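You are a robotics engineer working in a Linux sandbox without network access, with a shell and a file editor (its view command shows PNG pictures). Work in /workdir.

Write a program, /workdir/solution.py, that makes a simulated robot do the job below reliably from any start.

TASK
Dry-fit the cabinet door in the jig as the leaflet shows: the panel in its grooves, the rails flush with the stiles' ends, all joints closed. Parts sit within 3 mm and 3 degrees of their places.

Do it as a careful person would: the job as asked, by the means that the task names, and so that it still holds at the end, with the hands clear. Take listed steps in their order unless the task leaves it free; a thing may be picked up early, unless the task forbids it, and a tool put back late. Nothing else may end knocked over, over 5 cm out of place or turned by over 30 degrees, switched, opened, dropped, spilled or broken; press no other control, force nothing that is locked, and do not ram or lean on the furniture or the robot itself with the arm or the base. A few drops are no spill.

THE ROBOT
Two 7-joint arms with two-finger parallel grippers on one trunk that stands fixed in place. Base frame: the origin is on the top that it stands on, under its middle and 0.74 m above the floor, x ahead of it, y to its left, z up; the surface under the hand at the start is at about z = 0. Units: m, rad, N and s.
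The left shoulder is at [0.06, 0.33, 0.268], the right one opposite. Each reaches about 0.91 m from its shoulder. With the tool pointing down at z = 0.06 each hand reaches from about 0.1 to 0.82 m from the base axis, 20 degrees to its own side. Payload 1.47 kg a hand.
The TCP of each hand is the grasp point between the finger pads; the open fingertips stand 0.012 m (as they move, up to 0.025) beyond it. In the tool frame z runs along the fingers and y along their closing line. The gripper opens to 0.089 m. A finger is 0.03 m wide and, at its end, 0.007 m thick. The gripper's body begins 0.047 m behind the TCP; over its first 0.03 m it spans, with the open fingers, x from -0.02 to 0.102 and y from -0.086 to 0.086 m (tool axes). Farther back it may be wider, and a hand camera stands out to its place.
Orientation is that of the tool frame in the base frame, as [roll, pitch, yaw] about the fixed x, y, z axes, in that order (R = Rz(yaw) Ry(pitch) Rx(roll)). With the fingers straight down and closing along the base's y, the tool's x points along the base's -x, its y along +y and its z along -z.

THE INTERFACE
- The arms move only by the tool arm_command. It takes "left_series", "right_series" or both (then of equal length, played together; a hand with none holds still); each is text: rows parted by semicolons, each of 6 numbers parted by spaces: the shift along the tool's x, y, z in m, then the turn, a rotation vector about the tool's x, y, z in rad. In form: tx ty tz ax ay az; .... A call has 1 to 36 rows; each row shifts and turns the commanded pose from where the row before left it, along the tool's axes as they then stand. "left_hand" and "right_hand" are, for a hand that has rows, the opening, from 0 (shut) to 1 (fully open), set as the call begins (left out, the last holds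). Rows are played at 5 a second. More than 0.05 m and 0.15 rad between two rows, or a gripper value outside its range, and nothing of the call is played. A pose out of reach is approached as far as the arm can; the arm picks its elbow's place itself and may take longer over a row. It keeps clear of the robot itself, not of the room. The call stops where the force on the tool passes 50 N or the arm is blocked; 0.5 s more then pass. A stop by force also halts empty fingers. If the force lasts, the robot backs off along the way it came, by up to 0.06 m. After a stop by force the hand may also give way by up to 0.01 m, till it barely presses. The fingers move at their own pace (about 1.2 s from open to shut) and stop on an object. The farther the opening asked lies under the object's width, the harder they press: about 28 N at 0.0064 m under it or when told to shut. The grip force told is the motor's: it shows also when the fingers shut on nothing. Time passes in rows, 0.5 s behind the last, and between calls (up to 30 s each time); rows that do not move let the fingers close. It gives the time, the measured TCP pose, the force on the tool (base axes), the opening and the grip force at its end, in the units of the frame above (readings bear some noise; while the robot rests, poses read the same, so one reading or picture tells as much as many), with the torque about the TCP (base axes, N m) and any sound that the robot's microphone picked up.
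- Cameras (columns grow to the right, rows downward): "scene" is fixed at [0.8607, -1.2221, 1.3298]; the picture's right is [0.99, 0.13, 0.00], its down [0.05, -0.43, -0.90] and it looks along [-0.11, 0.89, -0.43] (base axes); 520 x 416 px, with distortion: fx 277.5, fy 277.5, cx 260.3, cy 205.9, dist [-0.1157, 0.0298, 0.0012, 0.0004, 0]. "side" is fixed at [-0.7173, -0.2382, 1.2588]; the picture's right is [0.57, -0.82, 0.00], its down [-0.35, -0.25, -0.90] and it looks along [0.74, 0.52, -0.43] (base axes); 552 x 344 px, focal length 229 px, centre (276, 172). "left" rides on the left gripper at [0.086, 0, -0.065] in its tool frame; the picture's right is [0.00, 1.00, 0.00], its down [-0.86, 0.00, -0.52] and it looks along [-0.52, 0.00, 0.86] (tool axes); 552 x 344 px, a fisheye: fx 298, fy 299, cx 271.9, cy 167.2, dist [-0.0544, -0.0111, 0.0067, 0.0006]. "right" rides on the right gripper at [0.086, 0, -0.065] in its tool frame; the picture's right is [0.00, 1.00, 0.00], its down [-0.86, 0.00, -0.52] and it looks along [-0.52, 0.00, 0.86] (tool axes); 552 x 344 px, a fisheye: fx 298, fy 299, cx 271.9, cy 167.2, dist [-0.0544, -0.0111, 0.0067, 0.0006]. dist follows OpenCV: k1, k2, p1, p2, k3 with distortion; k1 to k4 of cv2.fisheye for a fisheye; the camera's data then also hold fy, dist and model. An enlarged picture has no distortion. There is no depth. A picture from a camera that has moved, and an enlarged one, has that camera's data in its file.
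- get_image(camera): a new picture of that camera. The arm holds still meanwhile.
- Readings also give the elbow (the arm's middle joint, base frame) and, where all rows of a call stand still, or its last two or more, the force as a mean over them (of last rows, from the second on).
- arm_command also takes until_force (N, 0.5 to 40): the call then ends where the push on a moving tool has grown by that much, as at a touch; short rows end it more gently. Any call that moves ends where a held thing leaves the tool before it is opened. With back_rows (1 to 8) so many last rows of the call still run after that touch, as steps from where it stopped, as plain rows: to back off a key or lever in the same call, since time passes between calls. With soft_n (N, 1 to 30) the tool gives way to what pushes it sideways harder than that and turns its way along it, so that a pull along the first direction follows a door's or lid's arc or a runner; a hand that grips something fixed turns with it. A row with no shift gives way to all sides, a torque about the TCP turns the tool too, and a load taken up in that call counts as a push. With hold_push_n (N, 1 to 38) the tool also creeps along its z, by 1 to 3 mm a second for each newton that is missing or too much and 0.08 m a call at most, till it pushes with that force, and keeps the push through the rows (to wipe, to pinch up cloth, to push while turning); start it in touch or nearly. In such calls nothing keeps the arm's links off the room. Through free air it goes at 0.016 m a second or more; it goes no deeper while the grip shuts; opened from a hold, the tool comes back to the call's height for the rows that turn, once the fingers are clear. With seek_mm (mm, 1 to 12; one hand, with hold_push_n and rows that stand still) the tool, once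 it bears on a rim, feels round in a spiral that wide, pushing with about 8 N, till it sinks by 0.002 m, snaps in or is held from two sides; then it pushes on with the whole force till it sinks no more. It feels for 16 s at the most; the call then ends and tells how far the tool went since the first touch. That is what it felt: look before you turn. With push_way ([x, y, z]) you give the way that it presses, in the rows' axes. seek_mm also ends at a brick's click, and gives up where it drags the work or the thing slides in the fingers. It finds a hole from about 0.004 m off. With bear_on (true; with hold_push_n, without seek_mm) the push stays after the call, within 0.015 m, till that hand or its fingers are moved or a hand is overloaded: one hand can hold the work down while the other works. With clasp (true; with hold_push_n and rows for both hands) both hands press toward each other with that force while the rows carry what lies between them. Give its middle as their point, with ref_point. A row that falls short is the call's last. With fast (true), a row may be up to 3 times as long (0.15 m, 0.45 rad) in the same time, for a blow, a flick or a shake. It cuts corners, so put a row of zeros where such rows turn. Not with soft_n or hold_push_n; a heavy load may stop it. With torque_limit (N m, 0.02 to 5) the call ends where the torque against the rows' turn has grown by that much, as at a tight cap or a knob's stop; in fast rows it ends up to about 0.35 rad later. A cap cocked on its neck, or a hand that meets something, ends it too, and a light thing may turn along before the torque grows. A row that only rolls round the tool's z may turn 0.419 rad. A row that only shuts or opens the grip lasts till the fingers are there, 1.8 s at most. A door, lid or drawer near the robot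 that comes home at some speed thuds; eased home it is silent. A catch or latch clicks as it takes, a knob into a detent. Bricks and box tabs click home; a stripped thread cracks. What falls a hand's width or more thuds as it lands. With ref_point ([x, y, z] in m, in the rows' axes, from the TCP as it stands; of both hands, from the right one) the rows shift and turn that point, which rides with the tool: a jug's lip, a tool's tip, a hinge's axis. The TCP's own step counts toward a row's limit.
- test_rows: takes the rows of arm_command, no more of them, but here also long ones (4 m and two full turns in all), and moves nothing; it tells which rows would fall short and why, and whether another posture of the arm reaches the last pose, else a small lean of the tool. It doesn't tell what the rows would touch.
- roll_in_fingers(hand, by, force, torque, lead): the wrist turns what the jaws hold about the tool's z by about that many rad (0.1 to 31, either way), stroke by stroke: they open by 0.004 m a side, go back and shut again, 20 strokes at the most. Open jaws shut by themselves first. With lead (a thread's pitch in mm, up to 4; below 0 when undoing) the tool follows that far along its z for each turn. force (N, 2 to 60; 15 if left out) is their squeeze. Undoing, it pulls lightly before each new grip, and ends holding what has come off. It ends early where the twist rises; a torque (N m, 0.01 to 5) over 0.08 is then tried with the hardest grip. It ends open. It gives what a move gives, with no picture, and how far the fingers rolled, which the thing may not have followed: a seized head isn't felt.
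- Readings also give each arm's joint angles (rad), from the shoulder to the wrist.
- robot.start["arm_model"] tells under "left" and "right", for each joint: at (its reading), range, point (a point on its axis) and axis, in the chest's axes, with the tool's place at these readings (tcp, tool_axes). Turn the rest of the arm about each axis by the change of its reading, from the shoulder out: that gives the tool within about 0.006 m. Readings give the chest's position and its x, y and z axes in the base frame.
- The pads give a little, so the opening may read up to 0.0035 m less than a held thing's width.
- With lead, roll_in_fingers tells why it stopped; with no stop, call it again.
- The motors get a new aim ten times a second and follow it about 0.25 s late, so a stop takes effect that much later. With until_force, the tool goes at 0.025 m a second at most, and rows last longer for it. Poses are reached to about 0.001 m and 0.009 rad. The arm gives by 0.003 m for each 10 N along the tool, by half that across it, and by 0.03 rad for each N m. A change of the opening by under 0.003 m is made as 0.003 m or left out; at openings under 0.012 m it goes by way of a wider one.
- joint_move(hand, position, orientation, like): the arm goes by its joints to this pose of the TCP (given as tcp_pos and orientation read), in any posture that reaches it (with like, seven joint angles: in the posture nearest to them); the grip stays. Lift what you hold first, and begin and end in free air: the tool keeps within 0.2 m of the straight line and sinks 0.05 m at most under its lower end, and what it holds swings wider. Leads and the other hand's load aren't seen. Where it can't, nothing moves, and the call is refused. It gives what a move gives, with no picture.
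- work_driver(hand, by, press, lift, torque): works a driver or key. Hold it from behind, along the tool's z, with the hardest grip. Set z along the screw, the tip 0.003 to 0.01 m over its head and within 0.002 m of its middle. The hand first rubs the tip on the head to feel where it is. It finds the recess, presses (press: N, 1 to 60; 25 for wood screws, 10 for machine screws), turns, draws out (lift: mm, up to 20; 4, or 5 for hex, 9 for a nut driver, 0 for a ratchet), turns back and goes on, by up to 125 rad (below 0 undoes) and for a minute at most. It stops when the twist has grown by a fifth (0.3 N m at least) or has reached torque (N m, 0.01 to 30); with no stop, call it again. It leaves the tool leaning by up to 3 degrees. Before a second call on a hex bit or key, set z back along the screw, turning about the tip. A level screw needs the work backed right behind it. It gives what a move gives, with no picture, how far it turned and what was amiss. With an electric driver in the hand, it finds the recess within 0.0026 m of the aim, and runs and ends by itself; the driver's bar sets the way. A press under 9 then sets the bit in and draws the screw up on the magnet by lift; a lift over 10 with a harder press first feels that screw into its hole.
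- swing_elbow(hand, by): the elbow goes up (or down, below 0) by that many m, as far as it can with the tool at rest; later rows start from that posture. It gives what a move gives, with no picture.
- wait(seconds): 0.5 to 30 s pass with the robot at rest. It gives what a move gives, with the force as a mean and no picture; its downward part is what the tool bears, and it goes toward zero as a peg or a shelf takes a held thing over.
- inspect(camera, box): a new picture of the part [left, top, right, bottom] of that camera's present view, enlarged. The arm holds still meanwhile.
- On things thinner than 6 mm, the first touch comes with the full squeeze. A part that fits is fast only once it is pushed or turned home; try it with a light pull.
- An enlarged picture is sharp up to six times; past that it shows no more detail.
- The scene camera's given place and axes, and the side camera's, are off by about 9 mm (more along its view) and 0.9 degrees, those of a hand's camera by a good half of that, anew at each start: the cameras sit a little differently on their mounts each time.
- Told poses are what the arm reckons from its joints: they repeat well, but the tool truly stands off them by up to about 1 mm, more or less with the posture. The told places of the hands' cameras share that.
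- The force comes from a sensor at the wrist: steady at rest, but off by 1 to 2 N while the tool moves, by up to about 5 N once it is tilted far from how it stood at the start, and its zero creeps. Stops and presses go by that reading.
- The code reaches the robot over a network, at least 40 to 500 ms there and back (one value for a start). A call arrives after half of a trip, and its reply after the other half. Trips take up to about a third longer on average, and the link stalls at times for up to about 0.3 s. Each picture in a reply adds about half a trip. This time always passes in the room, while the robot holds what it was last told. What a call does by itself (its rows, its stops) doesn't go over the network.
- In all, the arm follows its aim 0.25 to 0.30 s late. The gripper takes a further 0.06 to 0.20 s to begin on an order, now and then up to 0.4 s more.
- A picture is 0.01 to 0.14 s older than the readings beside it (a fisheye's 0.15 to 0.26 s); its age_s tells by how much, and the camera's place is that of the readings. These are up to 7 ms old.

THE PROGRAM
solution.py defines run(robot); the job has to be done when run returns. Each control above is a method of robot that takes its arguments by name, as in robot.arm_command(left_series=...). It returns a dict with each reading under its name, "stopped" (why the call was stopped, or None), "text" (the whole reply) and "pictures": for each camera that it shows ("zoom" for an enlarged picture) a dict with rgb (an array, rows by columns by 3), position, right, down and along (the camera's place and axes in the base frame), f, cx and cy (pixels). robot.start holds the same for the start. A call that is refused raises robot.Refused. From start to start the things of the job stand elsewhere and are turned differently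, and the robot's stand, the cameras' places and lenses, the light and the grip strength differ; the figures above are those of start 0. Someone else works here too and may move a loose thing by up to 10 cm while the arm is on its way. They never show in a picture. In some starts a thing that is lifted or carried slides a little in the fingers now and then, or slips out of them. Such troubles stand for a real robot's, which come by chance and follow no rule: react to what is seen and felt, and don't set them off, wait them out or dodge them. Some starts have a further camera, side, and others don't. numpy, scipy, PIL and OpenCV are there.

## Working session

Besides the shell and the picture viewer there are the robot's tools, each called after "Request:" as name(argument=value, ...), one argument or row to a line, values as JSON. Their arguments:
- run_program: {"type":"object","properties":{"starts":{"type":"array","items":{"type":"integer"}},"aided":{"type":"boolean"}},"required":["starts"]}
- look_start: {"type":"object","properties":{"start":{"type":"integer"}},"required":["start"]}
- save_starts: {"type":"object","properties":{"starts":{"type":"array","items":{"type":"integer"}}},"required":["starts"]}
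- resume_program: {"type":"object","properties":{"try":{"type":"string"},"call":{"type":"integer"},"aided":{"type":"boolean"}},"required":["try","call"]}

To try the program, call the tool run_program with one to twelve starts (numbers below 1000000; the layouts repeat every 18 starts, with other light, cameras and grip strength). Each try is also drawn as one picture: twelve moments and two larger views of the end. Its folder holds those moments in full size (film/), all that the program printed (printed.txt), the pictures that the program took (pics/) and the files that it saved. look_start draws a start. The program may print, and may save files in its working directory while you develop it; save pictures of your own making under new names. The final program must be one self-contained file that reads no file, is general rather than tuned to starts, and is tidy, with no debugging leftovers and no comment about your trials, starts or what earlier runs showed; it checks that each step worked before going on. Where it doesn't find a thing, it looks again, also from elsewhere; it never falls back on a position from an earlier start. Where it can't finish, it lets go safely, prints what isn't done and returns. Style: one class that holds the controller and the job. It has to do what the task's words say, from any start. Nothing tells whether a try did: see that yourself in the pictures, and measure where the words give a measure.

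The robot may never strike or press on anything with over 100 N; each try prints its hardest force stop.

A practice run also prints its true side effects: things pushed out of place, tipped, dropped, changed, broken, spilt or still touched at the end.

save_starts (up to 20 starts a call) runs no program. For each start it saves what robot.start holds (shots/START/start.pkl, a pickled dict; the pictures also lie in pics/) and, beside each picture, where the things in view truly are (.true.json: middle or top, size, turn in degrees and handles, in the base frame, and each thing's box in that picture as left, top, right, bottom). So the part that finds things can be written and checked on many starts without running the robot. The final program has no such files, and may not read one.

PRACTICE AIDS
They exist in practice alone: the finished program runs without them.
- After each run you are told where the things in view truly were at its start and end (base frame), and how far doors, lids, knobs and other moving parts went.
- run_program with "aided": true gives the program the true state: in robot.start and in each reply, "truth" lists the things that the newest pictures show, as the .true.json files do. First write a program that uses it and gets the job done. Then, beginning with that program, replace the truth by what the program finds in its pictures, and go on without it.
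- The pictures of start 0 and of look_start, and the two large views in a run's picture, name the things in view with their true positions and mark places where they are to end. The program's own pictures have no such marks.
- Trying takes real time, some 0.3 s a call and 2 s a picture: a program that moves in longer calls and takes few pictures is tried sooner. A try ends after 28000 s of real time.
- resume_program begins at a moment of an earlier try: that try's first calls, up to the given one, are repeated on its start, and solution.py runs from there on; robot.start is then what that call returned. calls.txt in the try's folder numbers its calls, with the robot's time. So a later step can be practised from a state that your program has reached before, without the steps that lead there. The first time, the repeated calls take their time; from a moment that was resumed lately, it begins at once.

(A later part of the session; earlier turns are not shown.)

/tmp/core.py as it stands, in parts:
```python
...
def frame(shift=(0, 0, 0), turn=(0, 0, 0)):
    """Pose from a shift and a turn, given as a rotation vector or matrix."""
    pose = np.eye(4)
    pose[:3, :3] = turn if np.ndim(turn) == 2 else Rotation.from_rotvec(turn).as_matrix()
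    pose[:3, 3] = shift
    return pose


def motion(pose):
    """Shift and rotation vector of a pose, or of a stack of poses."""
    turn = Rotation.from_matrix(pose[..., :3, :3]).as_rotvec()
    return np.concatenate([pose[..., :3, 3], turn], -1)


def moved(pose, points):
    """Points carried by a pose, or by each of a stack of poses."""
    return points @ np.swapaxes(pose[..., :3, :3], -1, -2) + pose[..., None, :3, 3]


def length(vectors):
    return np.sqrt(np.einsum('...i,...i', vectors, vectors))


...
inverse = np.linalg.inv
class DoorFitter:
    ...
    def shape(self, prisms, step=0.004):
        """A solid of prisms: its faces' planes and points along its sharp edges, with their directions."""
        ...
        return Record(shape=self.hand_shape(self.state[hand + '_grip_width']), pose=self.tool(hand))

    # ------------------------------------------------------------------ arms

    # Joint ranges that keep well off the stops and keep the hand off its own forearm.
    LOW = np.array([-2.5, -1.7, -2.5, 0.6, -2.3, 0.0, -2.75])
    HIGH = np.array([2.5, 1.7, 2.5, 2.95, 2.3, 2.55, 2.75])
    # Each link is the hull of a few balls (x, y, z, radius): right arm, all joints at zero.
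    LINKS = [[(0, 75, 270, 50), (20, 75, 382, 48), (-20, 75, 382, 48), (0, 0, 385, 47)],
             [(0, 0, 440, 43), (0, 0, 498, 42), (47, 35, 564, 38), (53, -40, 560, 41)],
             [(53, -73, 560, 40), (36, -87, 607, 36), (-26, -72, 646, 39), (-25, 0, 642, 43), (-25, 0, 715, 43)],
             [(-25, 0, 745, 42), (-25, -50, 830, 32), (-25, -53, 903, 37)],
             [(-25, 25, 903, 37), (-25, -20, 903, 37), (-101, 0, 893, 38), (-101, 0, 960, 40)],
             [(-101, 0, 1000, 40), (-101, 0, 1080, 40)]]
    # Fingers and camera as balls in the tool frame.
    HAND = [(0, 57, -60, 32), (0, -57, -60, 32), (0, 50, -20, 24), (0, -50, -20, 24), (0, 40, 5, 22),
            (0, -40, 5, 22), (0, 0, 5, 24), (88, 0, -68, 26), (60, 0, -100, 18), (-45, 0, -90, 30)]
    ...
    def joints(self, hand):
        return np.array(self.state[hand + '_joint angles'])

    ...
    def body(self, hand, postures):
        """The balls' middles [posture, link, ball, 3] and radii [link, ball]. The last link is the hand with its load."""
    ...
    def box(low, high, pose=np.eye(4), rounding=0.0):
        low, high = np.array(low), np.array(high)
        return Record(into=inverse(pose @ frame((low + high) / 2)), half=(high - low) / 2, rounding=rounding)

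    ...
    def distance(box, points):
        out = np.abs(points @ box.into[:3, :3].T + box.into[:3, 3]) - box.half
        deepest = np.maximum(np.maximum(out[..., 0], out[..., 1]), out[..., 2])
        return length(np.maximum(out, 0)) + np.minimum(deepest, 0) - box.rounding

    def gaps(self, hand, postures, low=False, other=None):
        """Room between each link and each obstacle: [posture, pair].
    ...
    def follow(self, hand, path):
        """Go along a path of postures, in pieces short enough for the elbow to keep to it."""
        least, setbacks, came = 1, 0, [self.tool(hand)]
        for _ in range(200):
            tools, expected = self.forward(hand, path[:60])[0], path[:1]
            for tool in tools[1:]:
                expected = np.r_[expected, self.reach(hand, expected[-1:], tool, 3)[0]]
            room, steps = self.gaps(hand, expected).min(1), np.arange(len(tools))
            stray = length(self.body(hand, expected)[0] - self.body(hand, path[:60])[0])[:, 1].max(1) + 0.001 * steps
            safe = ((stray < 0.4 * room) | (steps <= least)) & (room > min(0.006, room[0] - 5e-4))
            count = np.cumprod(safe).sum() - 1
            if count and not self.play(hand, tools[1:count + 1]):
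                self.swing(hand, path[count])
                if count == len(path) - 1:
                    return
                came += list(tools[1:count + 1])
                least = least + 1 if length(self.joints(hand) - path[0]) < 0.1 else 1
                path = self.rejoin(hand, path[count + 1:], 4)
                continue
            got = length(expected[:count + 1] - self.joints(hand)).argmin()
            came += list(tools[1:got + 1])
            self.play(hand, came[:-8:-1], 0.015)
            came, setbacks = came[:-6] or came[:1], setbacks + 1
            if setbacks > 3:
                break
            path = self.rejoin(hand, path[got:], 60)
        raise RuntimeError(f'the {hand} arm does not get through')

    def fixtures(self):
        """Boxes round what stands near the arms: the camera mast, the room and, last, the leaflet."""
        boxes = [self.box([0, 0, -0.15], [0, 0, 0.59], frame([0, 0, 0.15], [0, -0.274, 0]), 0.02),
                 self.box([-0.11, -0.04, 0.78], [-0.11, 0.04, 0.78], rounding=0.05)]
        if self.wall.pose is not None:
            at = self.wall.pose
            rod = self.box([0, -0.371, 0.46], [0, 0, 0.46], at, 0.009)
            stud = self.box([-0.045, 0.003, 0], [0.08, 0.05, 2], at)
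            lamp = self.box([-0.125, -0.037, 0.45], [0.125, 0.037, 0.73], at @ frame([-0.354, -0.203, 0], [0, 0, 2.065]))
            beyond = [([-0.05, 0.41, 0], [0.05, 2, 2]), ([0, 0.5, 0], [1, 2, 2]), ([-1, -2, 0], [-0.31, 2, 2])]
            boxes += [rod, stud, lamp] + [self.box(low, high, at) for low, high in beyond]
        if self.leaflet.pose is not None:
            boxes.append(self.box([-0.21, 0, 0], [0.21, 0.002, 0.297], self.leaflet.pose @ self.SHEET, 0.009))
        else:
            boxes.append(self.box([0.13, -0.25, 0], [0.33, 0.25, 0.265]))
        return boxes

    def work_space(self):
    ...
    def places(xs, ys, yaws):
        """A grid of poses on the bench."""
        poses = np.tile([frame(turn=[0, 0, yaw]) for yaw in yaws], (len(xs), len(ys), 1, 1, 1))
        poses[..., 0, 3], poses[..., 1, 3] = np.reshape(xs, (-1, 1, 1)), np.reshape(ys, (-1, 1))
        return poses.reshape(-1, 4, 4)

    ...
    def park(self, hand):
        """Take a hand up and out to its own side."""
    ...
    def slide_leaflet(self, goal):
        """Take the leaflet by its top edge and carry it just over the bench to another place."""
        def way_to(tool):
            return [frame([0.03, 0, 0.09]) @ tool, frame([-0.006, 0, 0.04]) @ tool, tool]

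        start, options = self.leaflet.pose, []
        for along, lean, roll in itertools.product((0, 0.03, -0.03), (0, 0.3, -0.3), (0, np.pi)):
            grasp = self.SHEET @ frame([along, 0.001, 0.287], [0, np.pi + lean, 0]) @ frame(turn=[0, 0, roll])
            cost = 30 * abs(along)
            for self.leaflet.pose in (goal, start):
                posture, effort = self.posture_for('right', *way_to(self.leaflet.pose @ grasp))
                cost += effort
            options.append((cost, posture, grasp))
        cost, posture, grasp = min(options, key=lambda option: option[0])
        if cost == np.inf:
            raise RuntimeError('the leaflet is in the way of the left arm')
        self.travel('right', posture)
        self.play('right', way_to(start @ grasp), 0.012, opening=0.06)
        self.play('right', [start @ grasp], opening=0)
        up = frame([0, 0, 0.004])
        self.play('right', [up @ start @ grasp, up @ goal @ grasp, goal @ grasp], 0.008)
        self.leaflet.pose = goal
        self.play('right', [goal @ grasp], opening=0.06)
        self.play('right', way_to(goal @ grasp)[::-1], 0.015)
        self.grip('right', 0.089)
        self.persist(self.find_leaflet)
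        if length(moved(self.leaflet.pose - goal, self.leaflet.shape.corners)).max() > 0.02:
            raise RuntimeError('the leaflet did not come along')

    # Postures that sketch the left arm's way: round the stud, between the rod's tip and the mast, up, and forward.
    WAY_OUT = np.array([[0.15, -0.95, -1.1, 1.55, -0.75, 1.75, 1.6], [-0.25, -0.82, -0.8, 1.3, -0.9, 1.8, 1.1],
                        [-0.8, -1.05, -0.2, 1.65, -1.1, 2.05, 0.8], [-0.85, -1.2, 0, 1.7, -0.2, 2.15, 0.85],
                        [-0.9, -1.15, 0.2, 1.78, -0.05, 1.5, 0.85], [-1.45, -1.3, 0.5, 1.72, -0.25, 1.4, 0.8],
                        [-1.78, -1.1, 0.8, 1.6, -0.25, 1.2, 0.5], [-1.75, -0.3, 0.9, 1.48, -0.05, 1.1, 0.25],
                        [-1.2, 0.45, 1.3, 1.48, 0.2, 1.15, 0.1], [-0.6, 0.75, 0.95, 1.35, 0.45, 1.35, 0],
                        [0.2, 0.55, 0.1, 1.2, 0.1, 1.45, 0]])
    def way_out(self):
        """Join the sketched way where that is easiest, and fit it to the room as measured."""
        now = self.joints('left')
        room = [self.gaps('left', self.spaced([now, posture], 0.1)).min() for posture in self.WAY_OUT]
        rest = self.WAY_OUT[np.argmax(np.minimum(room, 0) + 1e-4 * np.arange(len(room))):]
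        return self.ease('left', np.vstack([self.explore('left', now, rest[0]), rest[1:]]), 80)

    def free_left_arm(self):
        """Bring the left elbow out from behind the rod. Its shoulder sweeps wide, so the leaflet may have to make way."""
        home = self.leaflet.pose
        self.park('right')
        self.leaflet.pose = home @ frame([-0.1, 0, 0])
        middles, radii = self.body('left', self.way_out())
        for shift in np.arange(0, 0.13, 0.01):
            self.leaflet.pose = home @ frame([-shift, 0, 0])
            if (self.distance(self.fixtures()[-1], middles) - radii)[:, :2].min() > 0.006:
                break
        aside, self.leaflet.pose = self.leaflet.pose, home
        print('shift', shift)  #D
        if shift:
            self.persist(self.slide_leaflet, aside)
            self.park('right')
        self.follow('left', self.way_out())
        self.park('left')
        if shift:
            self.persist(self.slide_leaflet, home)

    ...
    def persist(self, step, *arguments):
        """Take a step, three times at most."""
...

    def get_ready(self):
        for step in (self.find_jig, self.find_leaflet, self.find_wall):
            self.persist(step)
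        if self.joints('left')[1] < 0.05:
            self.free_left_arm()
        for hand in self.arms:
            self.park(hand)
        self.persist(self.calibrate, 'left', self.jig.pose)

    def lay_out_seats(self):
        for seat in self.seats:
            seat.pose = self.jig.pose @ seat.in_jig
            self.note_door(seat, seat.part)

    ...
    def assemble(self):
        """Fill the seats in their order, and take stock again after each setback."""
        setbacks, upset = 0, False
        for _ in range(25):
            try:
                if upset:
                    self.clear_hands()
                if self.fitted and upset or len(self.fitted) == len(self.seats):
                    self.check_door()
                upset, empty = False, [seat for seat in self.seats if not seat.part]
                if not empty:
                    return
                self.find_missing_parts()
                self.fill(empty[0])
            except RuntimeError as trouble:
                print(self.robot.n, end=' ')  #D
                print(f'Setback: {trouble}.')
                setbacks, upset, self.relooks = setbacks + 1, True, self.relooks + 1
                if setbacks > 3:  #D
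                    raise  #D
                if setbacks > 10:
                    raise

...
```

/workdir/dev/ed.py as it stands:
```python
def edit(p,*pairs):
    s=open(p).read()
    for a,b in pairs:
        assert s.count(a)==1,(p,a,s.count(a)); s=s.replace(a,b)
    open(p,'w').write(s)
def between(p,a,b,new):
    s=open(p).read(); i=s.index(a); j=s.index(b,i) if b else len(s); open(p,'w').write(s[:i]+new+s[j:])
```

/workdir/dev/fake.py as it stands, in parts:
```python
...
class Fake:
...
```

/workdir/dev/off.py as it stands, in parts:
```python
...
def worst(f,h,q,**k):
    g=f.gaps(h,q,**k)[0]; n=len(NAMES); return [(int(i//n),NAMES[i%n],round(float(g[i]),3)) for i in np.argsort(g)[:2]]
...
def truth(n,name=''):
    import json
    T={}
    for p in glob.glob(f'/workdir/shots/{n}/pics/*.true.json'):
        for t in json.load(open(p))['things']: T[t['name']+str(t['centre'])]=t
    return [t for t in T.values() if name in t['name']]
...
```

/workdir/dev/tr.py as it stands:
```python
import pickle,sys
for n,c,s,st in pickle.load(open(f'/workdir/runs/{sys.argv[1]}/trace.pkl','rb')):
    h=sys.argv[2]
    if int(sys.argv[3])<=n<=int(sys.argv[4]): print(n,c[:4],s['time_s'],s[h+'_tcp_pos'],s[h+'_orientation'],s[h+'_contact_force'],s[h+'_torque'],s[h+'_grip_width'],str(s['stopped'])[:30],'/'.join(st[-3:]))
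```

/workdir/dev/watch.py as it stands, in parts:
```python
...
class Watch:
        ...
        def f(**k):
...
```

View /tmp/m.png

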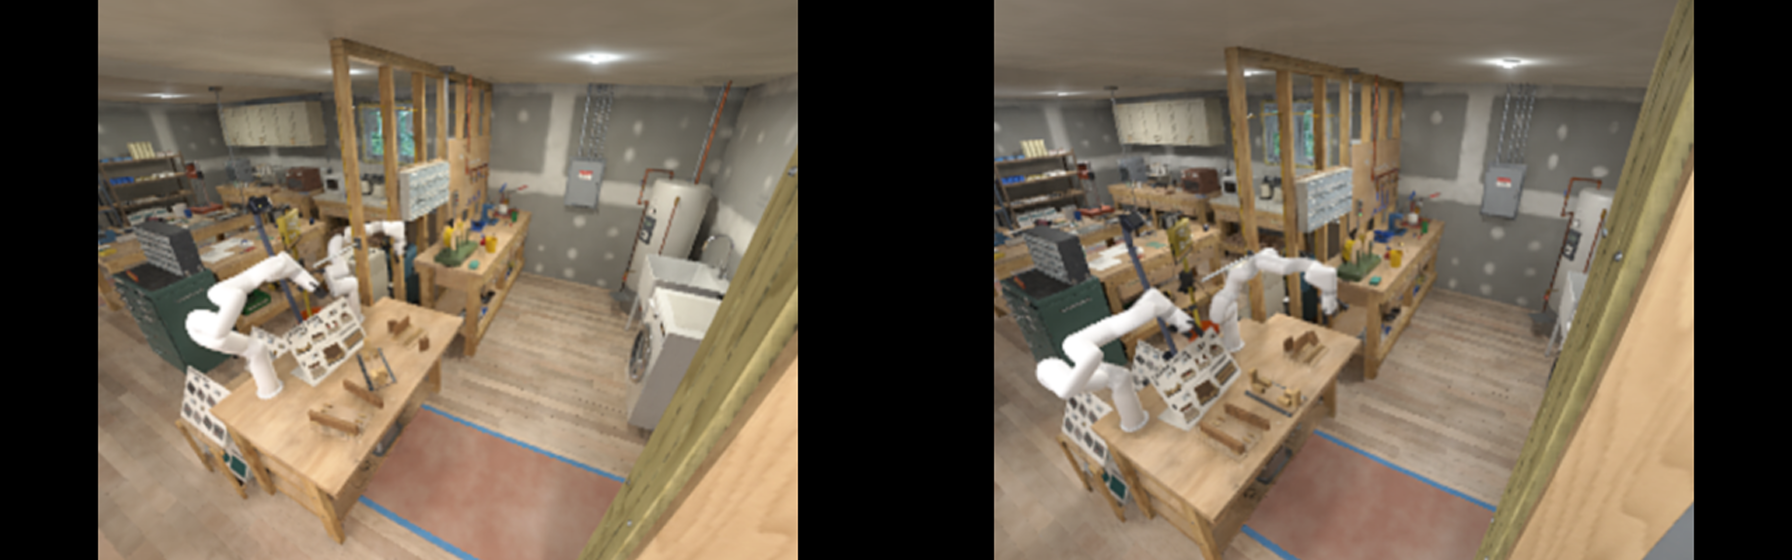

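```bash
cd /workdir && python3 dev/tr.py 031_start9 right 1 60 | grep slide_leaflet/play | cut -c1-150; cat > /tmp/e.py <<'E'
from ed import *
edit('src/20_arm.py',('[(0, 75, 270, 50),','[(0, 78, 270, 52),'),
('''            boxes.append(self.box([-0.21, 0, 0], [0.21, 0.002, 0.297], self.leaflet.pose @ self.SHEET, 0.009))
        else:
            boxes.append(self.box([0.13, -0.25, 0], [0.33, 0.25, 0.265]))
        return boxes
''','''            return boxes + [self.sheet(self.leaflet.pose)]
        return boxes + [self.box([0.13, -0.25, 0], [0.33, 0.25, 0.265])]

    def sheet(self, pose):
        return self.box([-0.21, 0, 0], [0.21, 0.002, 0.297], pose @ self.SHEET, 0.009)
'''),
('came, setbacks = came[:-6] or came[:1], setbacks + 1','came, setbacks = came[:-6] or came[:1], setbacks + (3 if count else 1)'),
('            if setbacks > 3:\n                break','            if setbacks > 4:\n                break'))
edit('src/70_job.py',('''        self.persist(self.find_leaflet)
        if length(moved(self.leaflet.pose - goal, self.leaflet.shape.corners)).max() > 0.02:
            raise RuntimeError('the leaflet did not come along')
''','''        self.persist(self.find_leaflet)

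    def bring_leaflet(self, goal):
        for tolerance in (0.004, 0.01, 0.015, 0.03):
            if length(moved(self.leaflet.pose - goal, self.leaflet.shape.corners)).max() < tolerance:
                return self.park('right')
            if tolerance < 0.03:
                self.slide_leaflet(goal)
        raise RuntimeError('the leaflet does not come along')
'''))
between('src/70_job.py','    def free_left_arm(self):',None,'''    def place_aside(self):
        """The nearest place for the leaflet that is clear of the left arm's way out, the right arm's foot and the jig."""
        def cost(move):
            foot = self.box([-0.21, -0.097, 0], [0.21, 0.097, 0.01], home @ move)
            lack = max(0.006 - (self.distance(self.sheet(home @ move), middles[:, :2]) - radii[:2]).min(),
                       0.077 - self.distance(foot, self.arms['right'].foot),
                       0.008 - self.distance(foot, moved(self.jig.pose, self.jig.shape.corners)).min(), 0)
            return 100 * lack + np.abs(motion(move)) @ [1, 3, 0, 0, 0, 1]

        home, self.leaflet.pose = self.leaflet.pose, self.leaflet.pose @ frame([-0.1, 0, 0])
        middles, radii = self.body('left', self.way_out())
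        self.leaflet.pose = home
        return home @ min(self.places(-np.arange(0, 0.14, 0.01), -np.arange(0, 0.04, 0.01), (0, 0.04, 0.08, 0.12)), key=cost)

    def free_left_arm(self):
        """Bring the left elbow out from behind the rod. Its shoulder sweeps wide, so the leaflet may have to make way."""
        self.persist(self.find_wall)
        if self.joints('left')[1] < 0.05:
            self.park('right')
            self.bring_leaflet(self.place_aside())
            self.follow('left', self.way_out())

    def get_ready(self):
        self.persist(self.find_jig)
        self.persist(self.find_leaflet)
        home = self.leaflet.pose
        self.persist(self.free_left_arm)
        aside, self.leaflet.pose = self.leaflet.pose, home
        self.park('left')
        self.leaflet.pose = aside
        self.bring_leaflet(home)
        self.persist(self.calibrate, 'left', self.jig.pose)
''')
between('src/80_run.py','    def get_ready(self):','    def lay_out_seats','')
edit('src/80_run.py',('if setbacks > 3:  #D','if setbacks > 6:  #D'))
E
dev/py /tmp/e.py; cat dev/fake.py; cat > dev/t_esc3.py <<'E'
from off import *
import core as S
from fake import Fake
from builtins import print
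from multiprocessing import Pool
def job(n):
    out=[]
    def print(*a,**k): out.extend(a)
    S.print=print
    r=Fake(n,S,.05); f=r.f=S.DoorFitter(r); t=time.time()
    if f.joints('left')[1]>=.05: return [n,'free']
    T=truth(n,'leaflet'); J=truth(n,'jig')
    if not T or not J: return [n,'no truth']
    T=T[0]; J=J[0]; yaw=np.radians(T['yaw']); 
    f.wall.pose=S.frame([-.002,.520+.1*(n%18==1),0]); f.leaflet.pose=home=S.frame([*T['centre'][:2],0],[0,0,yaw]); f.jig.pose=S.frame([*J['centre'][:2],0],[0,0,np.radians(J['yaw'])])
    f.find_jig=f.find_leaflet=f.find_wall=f.calibrate=lambda *a:0
    print(n,np.round(T['centre'][:2],3),round(yaw,2))
    sl=f.slide_leaflet
    def slide(goal): print('slide',motion(inverse(home)@goal)[[0,1,5]].round(2)); sl(goal); print(f.joints('right')[:2].round(1))
    f.slide_leaflet=slide
    fol=f.follow
    def follow(h,P):
        r.trace=[]; c=r.calls; fol(h,P)
        if h=='left' and len(r.trace)>30:
            g=f.gaps('left',np.array(r.trace[4:])).min(1); k=g.argmin()
            print(r.calls-c,worst(f,'left',r.trace[4+k])[0],'|')
    f.follow=follow
    try: f.get_ready(); print(worst(f,'left',f.joints('left'))[0],round(time.time()-t))
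    except RuntimeError as e: print('FAIL',e)
    return out
with Pool(2) as p:
    for o in p.imap(job,map(int,sys.argv[1:])): print(*o,flush=True)
E
timeout 560 dev/py dev/t_esc3.py 6 1 17 0 2 4 5 7 8 9 10 12 14 16
```

```text
38 arm_ 97.5 [0.1528, 0.0083, 0.2551] [2.619, 0.0, 1.611] [0.1, -0.1, -0.1] [-0.01, 0.02, 0.01] 0.0601 None persist/slide_leaflet/play
39 arm_ 98.9 [0.1523, 0.0097, 0.2547] [2.621, 0.0, 1.611] [0.0, -0.5, -0.2] [0.06, 0.14, 0.03] 0.0028 None persist/slide_leaflet/play
40 arm_ 102.2 [0.1561, -0.0716, 0.2555] [2.618, 0.005, 1.611] [0.2, 0.0, -2.5] [-0.04, 0.19, 0.02] 0.0028 None persist/slide_leaflet/play
41 arm_ 103.5 [0.1559, -0.0708, 0.2552] [2.616, -0.005, 1.611] [0.2, -0.2, 0.2] [0.01, 0.04, 0.02] 0.0605 None persist/slide_leaflet/play
42 arm_ 106.0 [0.1862, -0.071, 0.3453] [2.616, 0.005, 1.609] [0.7, 0.0, 0.0] [-0.02, 0.07, 0.0] 0.0601 None persist/slide_leaflet/play
import numpy as np, pickle, time, sys
from scipy.spatial.transform import Rotation
class Fake:
    def __init__(s,n,S,drift=0.03):
        s.start=pickle.load(open(f'/workdir/shots/{n}/start.pkl','rb')); s.st=dict(s.start); s.S=S; s.rng=np.random.default_rng(n); s.drift=drift; s.trace=[]; s.calls=0; s.swings=0
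    def put(s,h,q):
        T=s.f.forward(h,q)[0][0]; s.st=dict(s.st); s.st.update({h+'_joint angles':q,h+'_tcp_pos':T[:3,3],h+'_orientation':Rotation.from_matrix(T[:3,:3]).as_euler('xyz'),'stopped':None}); s.trace.append(q); return s.st
    def arm_command(s,**k):
        h='left' if 'left_series' in k else 'right'; q=np.array(s.st[h+'_joint angles']); T=s.f.tool(h); s.calls+=1; b=s.rng.normal(0,s.drift,7)
        for r in k[h+'_series'].split(';'):
            r=np.array(r.split(),float); T=T@s.S.frame(r[:3],r[3:]); q1=s.f.reach(h,q[None],T,4)[0]; q=s.f.reach(h,q1+b*np.linalg.norm(q1-q),T,3)[0][0]; s.put(h,q)
        return s.st
    def swing_elbow(s,hand,by):
        q=np.array(s.st[hand+'_joint angles']); T=s.f.forward(hand,q)[0][0]; z=s.f.elbow_height(hand,q)[0]+by; s.swings+=1
        for i in range(100):
            w,r,_=s.f.swivel(hand,q[None])
            if (z-s.f.elbow_height(hand,q)[0])*by<=0 or abs(r[0])<.003: break
            q=s.f.reach(hand,q+w*np.sign(r*by)*.05,T,3)[0][0]; s.put(hand,q)
        return s.st
    def wait(s,seconds): return s.st
    def inspect(s,camera,box): s.boxes=getattr(s,'boxes',[])+[(box,s.st[camera+'_joint angles'])]; return {'text':'','pictures':{'zoom':{}}}
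    Refused=Exception
6 [0.165 0.003] 1.52 slide [-0.06 -0.03  0.12] [ 1.7 -0.7] 23 (1, 'rod', 0.016) | 2 (6, 'loose', 0.056) | slide [ 0.  0. -0.] [ 1.7 -0.4] (2, 'rod', 0.06) 31
1 [0.19  0.045] 1.71 slide [-0.09  0.    0.  ] [ 1.7 -0.8] 13 (1, 'rod', 0.015) | 7 (0, 'leaflet', 0.003) | slide [0. 0. 0.] [ 1.7 -0.4] (2, 'rod', 0.06) 26
17 [0.198 0.042] 1.54 slide [-0.1  -0.01  0.  ] [ 1.6 -0.7] 27 (1, 'rod', 0.016) | 2 (6, 'loose', 0.059) | slide [ 0. -0.  0.] [ 1.6 -0.3] (2, 'rod', 0.06) 26
0 [0.197 0.043] 1.4 slide [-0.1 -0.  -0. ] [ 1.7 -0.9] 27 (1, 'rod', 0.015) | slide [ 0.  0. -0.] [ 1.8 -0.5] (2, 'rod', 0.06) 25
2 [ 0.184 -0.006] 1.62 slide [-0.06 -0.02  0.  ] [ 1.7 -0.9] 24 (1, 'rod', 0.016) | 2 (6, 'loose', 0.057) | slide [-0. -0.  0.] [ 1.6 -0.7] (2, 'rod', 0.06) 30
4 [0.206 0.033] 1.61 slide [-0.1  0.  -0. ] [ 1.6 -0.8] 29 (1, 'rod', 0.015) | 2 (0, 'leaflet', 0.058) | slide [-0.  0. -0.] [ 1.6 -0.4] (0, 'leaflet', 0.058) 29
5 [0.174 0.041] 1.55 slide [-0.1  -0.02  0.12] [-0.2  1.2] 21 (1, 'rod', 0.015) | 3 (0, 'leaflet', 0.052) | slide [0. 0. 0.] [ 1.6 -0.4] (0, 'leaflet', 0.06) 27
7 [0.169 0.016] 1.54 slide [-0.08 -0.03  0.12] [-0.3  1.1] 19 (1, 'rod', 0.015) | 3 (0, 'leaflet', 0.052) | slide [0. 0. 0.] [ 1.6 -0.3] (2, 'rod', 0.06) 35
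8 [0.208 0.033] 1.55 slide [-0.09  0.    0.  ] [ 1.6 -0.7] 21 (1, 'rod', 0.015) | slide [0. 0. 0.] [ 1.7 -0.4] (2, 'rod', 0.06) 26
9 [0.197 0.014] 1.61 slide [-0.08 -0.01 -0.  ] [ 1.7 -0.8] 24 (1, 'rod', 0.015) | 2 (0, 'leaflet', 0.047) | slide [ 0.  0. -0.] [ 1.6 -0.5] (0, 'leaflet', 0.055) 32
10 [ 0.206 -0.017] 1.5 slide [-0.04  0.   -0.  ] [ 1.6 -0.7] 24 (1, 'rod', 0.015) | slide [-0.  0. -0.] [ 1.6 -0.5] (2, 'rod', 0.06) 21
12 [ 0.196 -0.036] 1.41 slide [-0.02 -0.   -0.  ] [ 1.7 -0.9] 27 (1, 'rod', 0.016) | slide [-0. -0. -0.] [ 1.7 -0.8] (2, 'rod', 0.06) 23
14 [ 0.186 -0.047] 1.5 7 (1, 'rod', 0.013) | (2, 'rod', 0.06) 12
16 [ 0.177 -0.046] 1.52 8 (1, 'rod', 0.015) | (2, 'rod', 0.06) 14
```

```bash
cd /workdir; dev/build; mkdir -p backup/src_032 && cp src/*.py backup/src_032/
```

```text
(no output)
```

Request:
run_program(
  starts=[6,1,17,5,7,0,2,3,4,12,14],
  aided=true,
)

```text
start 6: the program ran to its end; ended at 1383 s after 620 calls; force stops 0; side effects: none; picture: runs/032_start6/film.png
truly, at the start (base frame, m): door jig middle [0.446, 0.035, 0.055], turned 142.0 degrees; grooved stile middle [0.511, -0.151, 0.029], turned 175.0 degrees; tenoned rail middle [0.359, 0.338, 0.047], turned 43.0 degrees; tenoned rail middle [0.613, 0.275, 0.047], turned 58.0 degrees; thin door panel middle [0.42, 0.349, 0.056], turned 82.0 degrees; grooved stile middle [0.505, -0.344, 0.038], turned -171.0 degrees; leaflet middle [0.165, 0.003, 0.133], turned 87.0 degrees; stile board middle [0.499, -0.31, 0.011], turned 99.0 degrees
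truly, at the end (base frame, m): door jig middle [0.446, 0.035, 0.055], turned 142.0 degrees; grooved stile middle [0.447, 0.035, 0.049], turned 142.0 degrees; tenoned rail middle [0.519, -0.021, 0.115], turned 142.0 degrees; tenoned rail middle [0.374, 0.091, 0.115], turned -37.0 degrees; thin door panel middle [0.448, 0.034, 0.114], turned 142.0 degrees; grooved stile middle [0.447, 0.035, 0.182], turned -38.0 degrees; stile board middle [0.499, -0.31, 0.011], turned 99.0 degrees; rail board middle [0.464, 0.343, 0.012], turned 82.0 degrees
truly, parts that move: work light head turns from 0 (shut) to 60 (open) degrees: 0 at the start, 0 to 0 on the way, 0 at the end
The door is dry-fitted.
cpu 107 calls 620 pics 92

start 1: the program ran to its end; ended at 1310 s after 635 calls; force stops 0; side effects: none; picture: runs/032_start1/film.png
truly, at the start (base frame, m): door jig middle [0.529, 0.128, 0.055], turned -2.0 degrees; grooved stile middle [0.508, -0.056, 0.029], turned 4.0 degrees; tenoned rail middle [0.379, 0.455, 0.047], turned -105.0 degrees; tenoned rail middle [0.472, 0.571, 0.051], turned 94.0 degrees; thin door panel middle [0.443, 0.493, 0.056], turned 89.0 degrees; grooved stile middle [0.498, -0.202, 0.038], turned -179.0 degrees; leaflet middle [0.19, 0.045, 0.133], turned 98.0 degrees; stile board middle [0.498, -0.167, 0.011], turned 91.0 degrees
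truly, at the end (base frame, m): door jig middle [0.529, 0.128, 0.055], turned -2.0 degrees; grooved stile middle [0.529, 0.128, 0.049], turned -2.0 degrees; tenoned rail middle [0.437, 0.131, 0.115], turned -2.0 degrees; tenoned rail middle [0.621, 0.126, 0.115], turned 178.0 degrees; thin door panel middle [0.529, 0.129, 0.114], turned -2.0 degrees; grooved stile middle [0.529, 0.129, 0.182], turned 178.0 degrees; rail board middle [0.492, 0.492, 0.012], turned 89.0 degrees; stile board middle [0.498, -0.167, 0.011], turned 91.0 degrees
The door is dry-fitted.
cpu 92 calls 635 pics 94

start 17: the program ran to its end; ended at 1380 s after 544 calls; force stops 0; side effects: none; picture: runs/032_start17/film.png
truly, at the start (base frame, m): door jig middle [0.475, -0.006, 0.055], turned -169.0 degrees; grooved stile middle [0.442, -0.203, 0.037], turned -30.0 degrees; tenoned rail middle [0.631, 0.34, 0.047], turned 99.0 degrees; tenoned rail middle [0.513, 0.494, 0.047], turned -170.0 degrees; thin door panel middle [0.443, 0.301, 0.056], turned 65.0 degrees; grooved stile middle [0.476, -0.323, 0.038], turned 175.0 degrees; rail board middle [0.484, 0.282, 0.012], turned 65.0 degrees; leaflet middle [0.198, 0.042, 0.133], turned 88.0 degrees; stile board middle [0.479, -0.288, 0.011], turned 85.0 degrees
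truly, at the end (base frame, m): door jig middle [0.475, -0.006, 0.055], turned -169.0 degrees; grooved stile middle [0.475, -0.006, 0.049], turned 11.0 degrees; tenoned rail middle [0.565, 0.012, 0.115], turned -169.0 degrees; tenoned rail middle [0.384, -0.023, 0.115], turned 11.0 degrees; thin door panel middle [0.474, -0.006, 0.114], turned 11.0 degrees; grooved stile middle [0.474, -0.006, 0.182], turned -169.0 degrees; stile board middle [0.479, -0.288, 0.011], turned 85.0 degrees; rail board middle [0.482, 0.283, 0.012], turned 65.0 degrees
The door is dry-fitted.
cpu 80 calls 544 pics 90

start 5: the program ran to its end; ended at 2224 s after 1044 calls; force stops 0; side effects: none; picture: runs/032_start5/film.png
truly, at the start (base frame, m): door jig middle [0.45, 0.02, 0.055], turned 25.0 degrees; grooved stile middle [0.435, -0.205, 0.01], turned 14.0 degrees; tenoned rail middle [0.611, 0.449, 0.047], turned 74.0 degrees; tenoned rail middle [0.586, 0.337, 0.047], turned 83.0 degrees; thin door panel middle [0.421, 0.341, 0.056], turned 114.0 degrees; grooved stile middle [0.511, -0.339, 0.038], turned -161.0 degrees; leaflet middle [0.174, 0.041, 0.133], turned 89.0 degrees; rail board middle [0.462, 0.359, 0.012], turned 114.0 degrees
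truly, at the end (base frame, m): door jig middle [0.45, 0.02, 0.055], turned 25.0 degrees; grooved stile middle [0.451, 0.02, 0.049], turned 25.0 degrees; tenoned rail middle [0.533, 0.059, 0.115], turned -155.0 degrees; tenoned rail middle [0.366, -0.019, 0.115], turned 25.0 degrees; thin door panel middle [0.448, 0.019, 0.114], turned 25.0 degrees; grooved stile middle [0.449, 0.019, 0.182], turned -155.0 degrees; rail board middle [0.462, 0.36, 0.012], turned 114.0 degrees; stile board middle [0.5, -0.306, 0.011], turned 109.0 degrees
!! 42 arm_command the right upper arm leant on something, up to 38 N [-0.117, 1.084, 2.29, 2.423, -1.093, 1.998, 0.848]
!! 42 arm_command stopped in row 11 (right hand): the arm was blocked; the commanded pose is now the measured one [-0.117, 1.084, 2.29, 2.423, -1.093, 1.998, 0.848]
!! 43 arm_command the right upper arm leant on something, up to 22 N [-0.194, 1.15, 2.354, 2.513, -1.04, 2.035, 0.85]
Setback: the right arm has no free way.
475 Setback: the stile is no longer where it was.
!! 625 arm_command stopped in row 5 (left hand): the held thing left the tool; the commanded pose is now the measured one [0.955, 0.913, -0.962, 1.169, -0.059, 1.745, -0.
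625 Setback: the rail slipped out of the left hand.
The door is dry-fitted.
cpu 183 calls 1044 pics 122

start 7: the program ran to its end; ended at 1320 s after 610 calls; force stops 0; side effects: none; picture: runs/032_start7/film.png
truly, at the start (base frame, m): door jig middle [0.477, -0.062, 0.055], turned 173.0 degrees; grooved stile middle [0.485, -0.388, 0.029], turned 167.0 degrees; tenoned rail middle [0.604, 0.239, 0.047], turned -56.0 degrees; tenoned rail middle [0.491, 0.42, 0.042], turned -86.0 degrees; thin door panel middle [0.456, 0.387, 0.056], turned 94.0 degrees; grooved stile middle [0.547, -0.285, 0.038], turned -177.0 degrees; leaflet middle [0.169, 0.016, 0.133], turned 88.0 degrees; stile board middle [0.545, -0.25, 0.011], turned 93.0 degrees; rail board middle [0.505, 0.39, 0.012], turned 94.0 degrees
truly, at the end (base frame, m): door jig middle [0.477, -0.062, 0.055], turned 173.0 degrees; grooved stile middle [0.477, -0.062, 0.049], turned 173.0 degrees; tenoned rail middle [0.386, -0.05, 0.115], turned -7.0 degrees; tenoned rail middle [0.568, -0.074, 0.115], turned 173.0 degrees; thin door panel middle [0.477, -0.062, 0.114], turned -7.0 degrees; grooved stile middle [0.478, -0.062, 0.182], turned 173.0 degrees; rail board middle [0.507, 0.391, 0.012], turned 94.0 degrees; stile board middle [0.545, -0.25, 0.011], turned 93.0 degrees
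The door is dry-fitted.
cpu 99 calls 610 pics 92

start 0: the program ran to its end; ended at 1860 s after 908 calls; force stops 0; side effects: none; picture: runs/032_start0/film.png
truly, at the start (base frame, m): door jig middle [0.466, 0.02, 0.055], turned -102.0 degrees; grooved stile middle [0.539, -0.248, 0.038], turned -179.0 degrees; tenoned rail middle [0.585, 0.444, 0.047], turned 179.0 degrees; tenoned rail middle [0.362, 0.337, 0.015], turned -174.0 degrees; thin door panel middle [0.43, 0.389, 0.056], turned 86.0 degrees; grooved stile middle [0.518, -0.283, 0.038], turned -180.0 degrees; leaflet middle [0.197, 0.043, 0.133], turned 80.0 degrees; rail board middle [0.475, 0.386, 0.012], turned 86.0 degrees; stile board middle [0.518, -0.248, 0.011], turned 90.0 degrees
truly, at the end (base frame, m): door jig middle [0.466, 0.02, 0.055], turned -102.0 degrees; grooved stile middle [0.466, 0.021, 0.049], turned -102.0 degrees; tenoned rail middle [0.486, 0.11, 0.115], turned -103.0 degrees; tenoned rail middle [0.446, -0.069, 0.115], turned 78.0 degrees; thin door panel middle [0.466, 0.022, 0.114], turned -103.0 degrees; grooved stile middle [0.466, 0.019, 0.182], turned -103.0 degrees; rail board middle [0.474, 0.387, 0.012], turned 86.0 degrees; stile board middle [0.518, -0.248, 0.011], turned 90.0 degrees
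!! 284 arm_command the left upper arm leant on something, up to 13 N [1.477, 1.356, -2.391, 2.885, 1.435, 2.442, 2.578]
!! 285 swing_elbow the left upper arm leant on something, up to 5 N [1.477, 1.356, -2.391, 2.885, 1.435, 2.442, 2.578]
!! 286 wait the left upper arm leant on something, up to 5 N [1.477, 1.356, -2.391, 2.885, 1.435, 2.442, 2.578]
!! 289 arm_command the left upper arm leant on something, up to 5 N [1.478, 1.358, -2.393, 2.885, 1.435, 2.442, 2.578]
!! 290 wait the left upper arm leant on something, up to 5 N [1.478, 1.358, -2.393, 2.885, 1.435, 2.442, 2.578]
!! 293 arm_command the left upper arm leant on something, up to 5 N [1.478, 1.358, -2.393, 2.885, 1.435, 2.442, 2.578]
!! 294 arm_command the left upper arm leant on something, up to 6 N [1.478, 1.358, -2.393, 2.885, 1.435, 2.442, 2.578]
!! 295 arm_command the left upper arm leant on something, up to 5 N [1.478, 1.358, -2.393, 2.885, 1.435, 2.442, 2.578]
!! 296 arm_command the left upper arm leant on something, up to 5 N [1.478, 1.358, -2.393, 2.885, 1.435, 2.442, 2.578]
!! 297 arm_command the left upper arm leant on something, up to 5 N [1.478, 1.358, -2.391, 2.885, 1.435, 2.442, 2.578]
!! 298 arm_command the left upper arm leant on something, up to 5 N [1.478, 1.358, -2.391, 2.885, 1.435, 2.442, 2.578]
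!! 299 arm_command the left upper arm leant on something, up to 5 N [1.478, 1.358, -2.391, 2.885, 1.435, 2.442, 2.578]
!! 300 wait the left upper arm leant on something, up to 5 N [1.478, 1.358, -2.393, 2.885, 1.435, 2.442, 2.578]
!! 303 arm_command the left upper arm leant on something, up to 7 N [1.477, 1.358, -2.391, 2.885, 1.435, 2.442, 2.58]
!! 304 arm_command the left upper arm leant on something, up to 4 N [1.477, 1.358, -2.391, 2.885, 1.435, 2.442, 2.58]
   drag left rail [0.3611 0.337  0.0143] to [0.31   0.34   0.0143] -0.0 [ 0.177  -0.7204 -0.6706] 0.032 15
   dragged None [1.1, -2.1, -1.1] [0.09, 0.06, -0.03] [3.5 -0.4 4.8|-8 1 -1]
!! 680 arm_command the left upper arm leant on something, up to 13 N [1.429, 1.333, -2.374, 2.831, 1.457, 2.447, 2.583]
!! 681 swing_elbow the left upper arm leant on something, up to 8 N [1.429, 1.333, -2.374, 2.829, 1.456, 2.449, 2.583]
!! 682 arm_command the left upper arm leant on something, up to 27 N [1.459, 1.361, -2.386, 2.882, 1.435, 2.457, 2.567]
!! 683 swing_elbow the left upper arm leant on something, up to 16 N [1.497, 1.33, -2.398, 2.883, 1.422, 2.41, 2.576]
The door is dry-fitted.
cpu 163 calls 908 pics 100

start 2: the program ran to its end; ended at 3199 s after 1322 calls; force stops 0; side effects: none; picture: runs/032_start2/film.png
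truly, at the start (base frame, m): door jig middle [0.502, 0.016, 0.055], turned 163.0 degrees; grooved stile middle [0.525, -0.197, 0.034], turned -41.0 degrees; tenoned rail middle [0.35, 0.405, 0.047], turned -109.0 degrees; tenoned rail middle [0.451, 0.393, 0.051], turned -70.0 degrees; thin door panel middle [0.417, 0.403, 0.056], turned 110.0 degrees; grooved stile middle [0.461, -0.32, 0.038], turned 156.0 degrees; leaflet middle [0.184, -0.006, 0.133], turned 93.0 degrees
truly, at the end (base frame, m): door jig middle [0.502, 0.016, 0.055], turned 163.0 degrees; grooved stile middle [0.501, 0.017, 0.049], turned -17.0 degrees; tenoned rail middle [0.414, 0.043, 0.115], turned -17.0 degrees; tenoned rail middle [0.589, -0.011, 0.115], turned 163.0 degrees; thin door panel middle [0.503, 0.016, 0.114], turned -17.0 degrees; grooved stile middle [0.502, 0.016, 0.182], turned 163.0 degrees; rail board middle [0.463, 0.42, 0.012], turned 110.0 degrees; stile board middle [0.475, -0.288, 0.011], turned 67.0 degrees
272 Setback: the stile is no longer where it was.
338 Setback: the stile is no longer where it was.
!! 536 arm_command stopped in row 4 (left hand): the held thing left the tool; the commanded pose is now the measured one [0.414, 0.846, -0.703, 1.129, 0.45, 2.41, 0.248]
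536 Setback: the rail slipped out of the left hand.
!! 668 arm_command stopped in row 1 (left hand): the held thing left the tool; the commanded pose is now the measured one [1.038, 0.744, -2.075, 2.354, 0.717, 1.854, 0.36
668 Setback: the rail slipped out of the left hand.
!! 954 arm_command stopped in row 9 (left hand): the held thing left the tool; the commanded pose is now the measured one [0.457, 0.777, -0.44, 1.009, 0.234, 2.335, 0.246
954 Setback: the panel slipped out of the left hand.
   drag left panel [0.3955 0.1357 0.0156] to [0.57   0.16   0.0156] 0.0 [-0.3748 -0.3208 -0.8699] 0.069 6
   dragged None [-1.7, -0.2, 5.0] [0.18, -0.02, 0.0] [-0.6 -1.4 2.6|4 1 -7]
   drag left panel [0.564 0.159 0.003] to [0.5563 0.1306 0.003 ] -0.43 [-0.0989 -0.0133 -0.995 ] 0.069 1
   dragged None [1.2, 0.9, 8.0] [-0.07, -0.08, -0.05] [3.2 -0.0 -0.2|5 11 -4]
The door is dry-fitted.
cpu 247 calls 1322 pics 185

start 3: the program ran to its end; ended at 2811 s after 1269 calls; force stops 0; side effects: none; picture: runs/032_start3/film.png
truly, at the start (base frame, m): 
truly, at the end (base frame, m): door jig middle [0.524, 0.01, 0.055], turned 146.0 degrees; grooved stile middle [0.524, 0.01, 0.049], turned 146.0 degrees; tenoned rail middle [0.601, -0.041, 0.115], turned 146.0 degrees; tenoned rail middle [0.449, 0.061, 0.115], turned -34.0 degrees; thin door panel middle [0.524, 0.01, 0.114], turned 146.0 degrees; grooved stile middle [0.524, 0.01, 0.182], turned 146.0 degrees; rail board middle [0.478, 0.423, 0.012], turned 73.0 degrees; stile board middle [0.508, -0.288, 0.011], turned 73.0 degrees
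250 Setback: the stile slipped out of the right hand.
   drag left rail [0.3616 0.4101 0.0142] to [0.31   0.44   0.0142] -0.0 [ 0.254  -0.4536 -0.8542] 0.056 6
   dragged None [0.0, -0.4, -0.1] [0.0, -0.04, 0.03] [3.9 0.4 5.9|-2 1 2]
695 Setback: the panel slipped out of the left hand.
   drag right panel [0.4503 0.3154 0.0174] to [0.57   0.16   0.0174] -0.0 [ 0.0066  0.3644 -0.9312] 0.069 4
   dragged None [-1.6, 0.7, 2.8] [-0.11, -0.04, -0.04] [-4.4 -5.9 21.4|5 -6 -7]
   drag left panel [0.508  0.2625 0.003 ] to [0.5622 0.1368 0.003 ] -0.31 [-0.0959  0.0277 -0.995 ] 0.069 5
!! 833 arm_command stopped in row 3 (left hand): the held thing left the tool; the commanded pose is now the measured one [1.279, 1.019, -1.189, 1.878, 1.031, 1.148, -0.8
   dragged stopped in row 3 (left hand): the held thing left the tool; the commanded pose is now the measured one [0.0, -1.0, -0.5] [0.09, -0.04, -0.06] [-15.7 -34.9 -0.1
898 Setback: the panel does not come flush with the jig.
969 Setback: the panel does not come flush with the jig.
The door is dry-fitted.
cpu 207 calls 1269 pics 174

start 4: the program ran to its end; ended at 1366 s after 589 calls; force stops 0; side effects: none; picture: runs/032_start4/film.png
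truly, at the start (base frame, m): door jig middle [0.503, 0.039, 0.055], turned -91.0 degrees; grooved stile middle [0.452, -0.172, 0.029], turned 6.0 degrees; tenoned rail middle [0.367, 0.371, 0.047], turned -97.0 degrees; tenoned rail middle [0.463, 0.261, 0.014], turned 101.0 degrees; thin door panel middle [0.444, 0.387, 0.056], turned 92.0 degrees; grooved stile middle [0.516, -0.335, 0.038], turned -179.0 degrees; rail board middle [0.489, 0.389, 0.012], turned 92.0 degrees; leaflet middle [0.206, 0.033, 0.133], turned 92.0 degrees; stile board middle [0.516, -0.3, 0.011], turned 91.0 degrees
truly, at the end (base frame, m): door jig middle [0.503, 0.039, 0.055], turned -91.0 degrees; grooved stile middle [0.503, 0.039, 0.049], turned 89.0 degrees; tenoned rail middle [0.505, 0.131, 0.115], turned -91.0 degrees; tenoned rail middle [0.502, -0.053, 0.115], turned 89.0 degrees; thin door panel middle [0.504, 0.037, 0.114], turned 89.0 degrees; grooved stile middle [0.503, 0.039, 0.182], turned -91.0 degrees; rail board middle [0.487, 0.389, 0.012], turned 93.0 degrees; stile board middle [0.516, -0.3, 0.011], turned 91.0 degrees
The door is dry-fitted.
cpu 101 calls 589 pics 92

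start 12: the program ran to its end; ended at 2625 s after 1213 calls; force stops 0; side effects: none; picture: runs/032_start12/film.png
truly, at the start (base frame, m): door jig middle [0.526, -0.018, 0.055], turned 176.0 degrees; grooved stile middle [0.524, -0.247, 0.038], turned -180.0 degrees; tenoned rail middle [0.567, 0.222, 0.047], turned 179.0 degrees; tenoned rail middle [0.599, 0.528, 0.01], turned -45.0 degrees; thin door panel middle [0.424, 0.409, 0.056], turned 85.0 degrees; grooved stile middle [0.524, -0.317, 0.038], turned -180.0 degrees; leaflet middle [0.196, -0.036, 0.133], turned 81.0 degrees; rail board middle [0.469, 0.405, 0.012], turned 85.0 degrees; stile board middle [0.524, -0.282, 0.011], turned 90.0 degrees
truly, at the end (base frame, m): door jig middle [0.526, -0.018, 0.055], turned 176.0 degrees; grooved stile middle [0.525, -0.018, 0.049], turned 176.0 degrees; tenoned rail middle [0.434, -0.012, 0.115], turned -4.0 degrees; tenoned rail middle [0.617, -0.024, 0.115], turned 176.0 degrees; thin door panel middle [0.524, -0.018, 0.114], turned -4.0 degrees; grooved stile middle [0.525, -0.018, 0.182], turned 176.0 degrees; rail board middle [0.469, 0.405, 0.012], turned 85.0 degrees; stile board middle [0.524, -0.282, 0.011], turned 90.0 degrees
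380 Setback: the rail slipped out of the left hand.
!! 647 arm_command stopped in row 2 (left hand): the held thing left the tool; the commanded pose is now the measured one [1.089, 1.131, -0.89, 1.129, -0.318, 2.316, 1.93
647 Setback: the panel slipped out of the left hand.
   drag right panel [0.4679 0.1115 0.0122] to [0.51   0.14   0.0122] 0.0 [ 0.0881  0.0113 -0.996 ] 0.08 1
   dragged None [-0.4, -1.0, 4.9] [-0.03, 0.2, 0.0] [-0.6 -0.6 3.1|3 -8 -1]
   drag left panel [0.5075 0.1208 0.0063] to [0.53   0.16   0.0063] 0.0 [-0.0986 -0.1053 -0.9895] 0.08 2
   dragged None [-1.8, -1.4, 3.8] [0.25, 0.13, 0.05] [0.2 -0.4 2.8|-2 -4 -6]
   drag left panel [0.5268 0.1536 0.003 ] to [0.595  0.1043 0.003 ] 1.04 [-0.0891 -0.045  -0.995 ] 0.08 1
   dragged None [-1.2, 4.8, 9.1] [0.22, 0.19, -0.04] [-3.8 -2.4 1.0|6 -6 -2]
939 Setback: the panel does not come flush with the jig.
The door is dry-fitted.
cpu 187 calls 1213 pics 185

start 14: the program ran to its end; ended at 1372 s after 600 calls; force stops 0; side effects: none; picture: runs/032_start14/film.png
truly, at the start (base frame, m): door jig middle [0.455, 0.03, 0.055], turned 117.0 degrees; grooved stile middle [0.518, -0.375, 0.033], turned 19.0 degrees; tenoned rail middle [0.373, 0.409, 0.047], turned -56.0 degrees; tenoned rail middle [0.475, 0.237, 0.015], turned 140.0 degrees; thin door panel middle [0.445, 0.36, 0.056], turned 90.0 degrees; grooved stile middle [0.524, -0.279, 0.038], turned 173.0 degrees; leaflet middle [0.186, -0.047, 0.133], turned 86.0 degrees
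truly, at the end (base frame, m): door jig middle [0.455, 0.03, 0.055], turned 117.0 degrees; grooved stile middle [0.455, 0.03, 0.049], turned 117.0 degrees; tenoned rail middle [0.414, 0.112, 0.115], turned -63.0 degrees; tenoned rail middle [0.497, -0.052, 0.115], turned 117.0 degrees; thin door panel middle [0.456, 0.029, 0.114], turned -63.0 degrees; grooved stile middle [0.455, 0.03, 0.182], turned -63.0 degrees; rail board middle [0.49, 0.36, 0.012], turned 90.0 degrees; stile board middle [0.528, -0.244, 0.011], turned 83.0 degrees
The door is dry-fitted.
cpu 99 calls 600 pics 88
```

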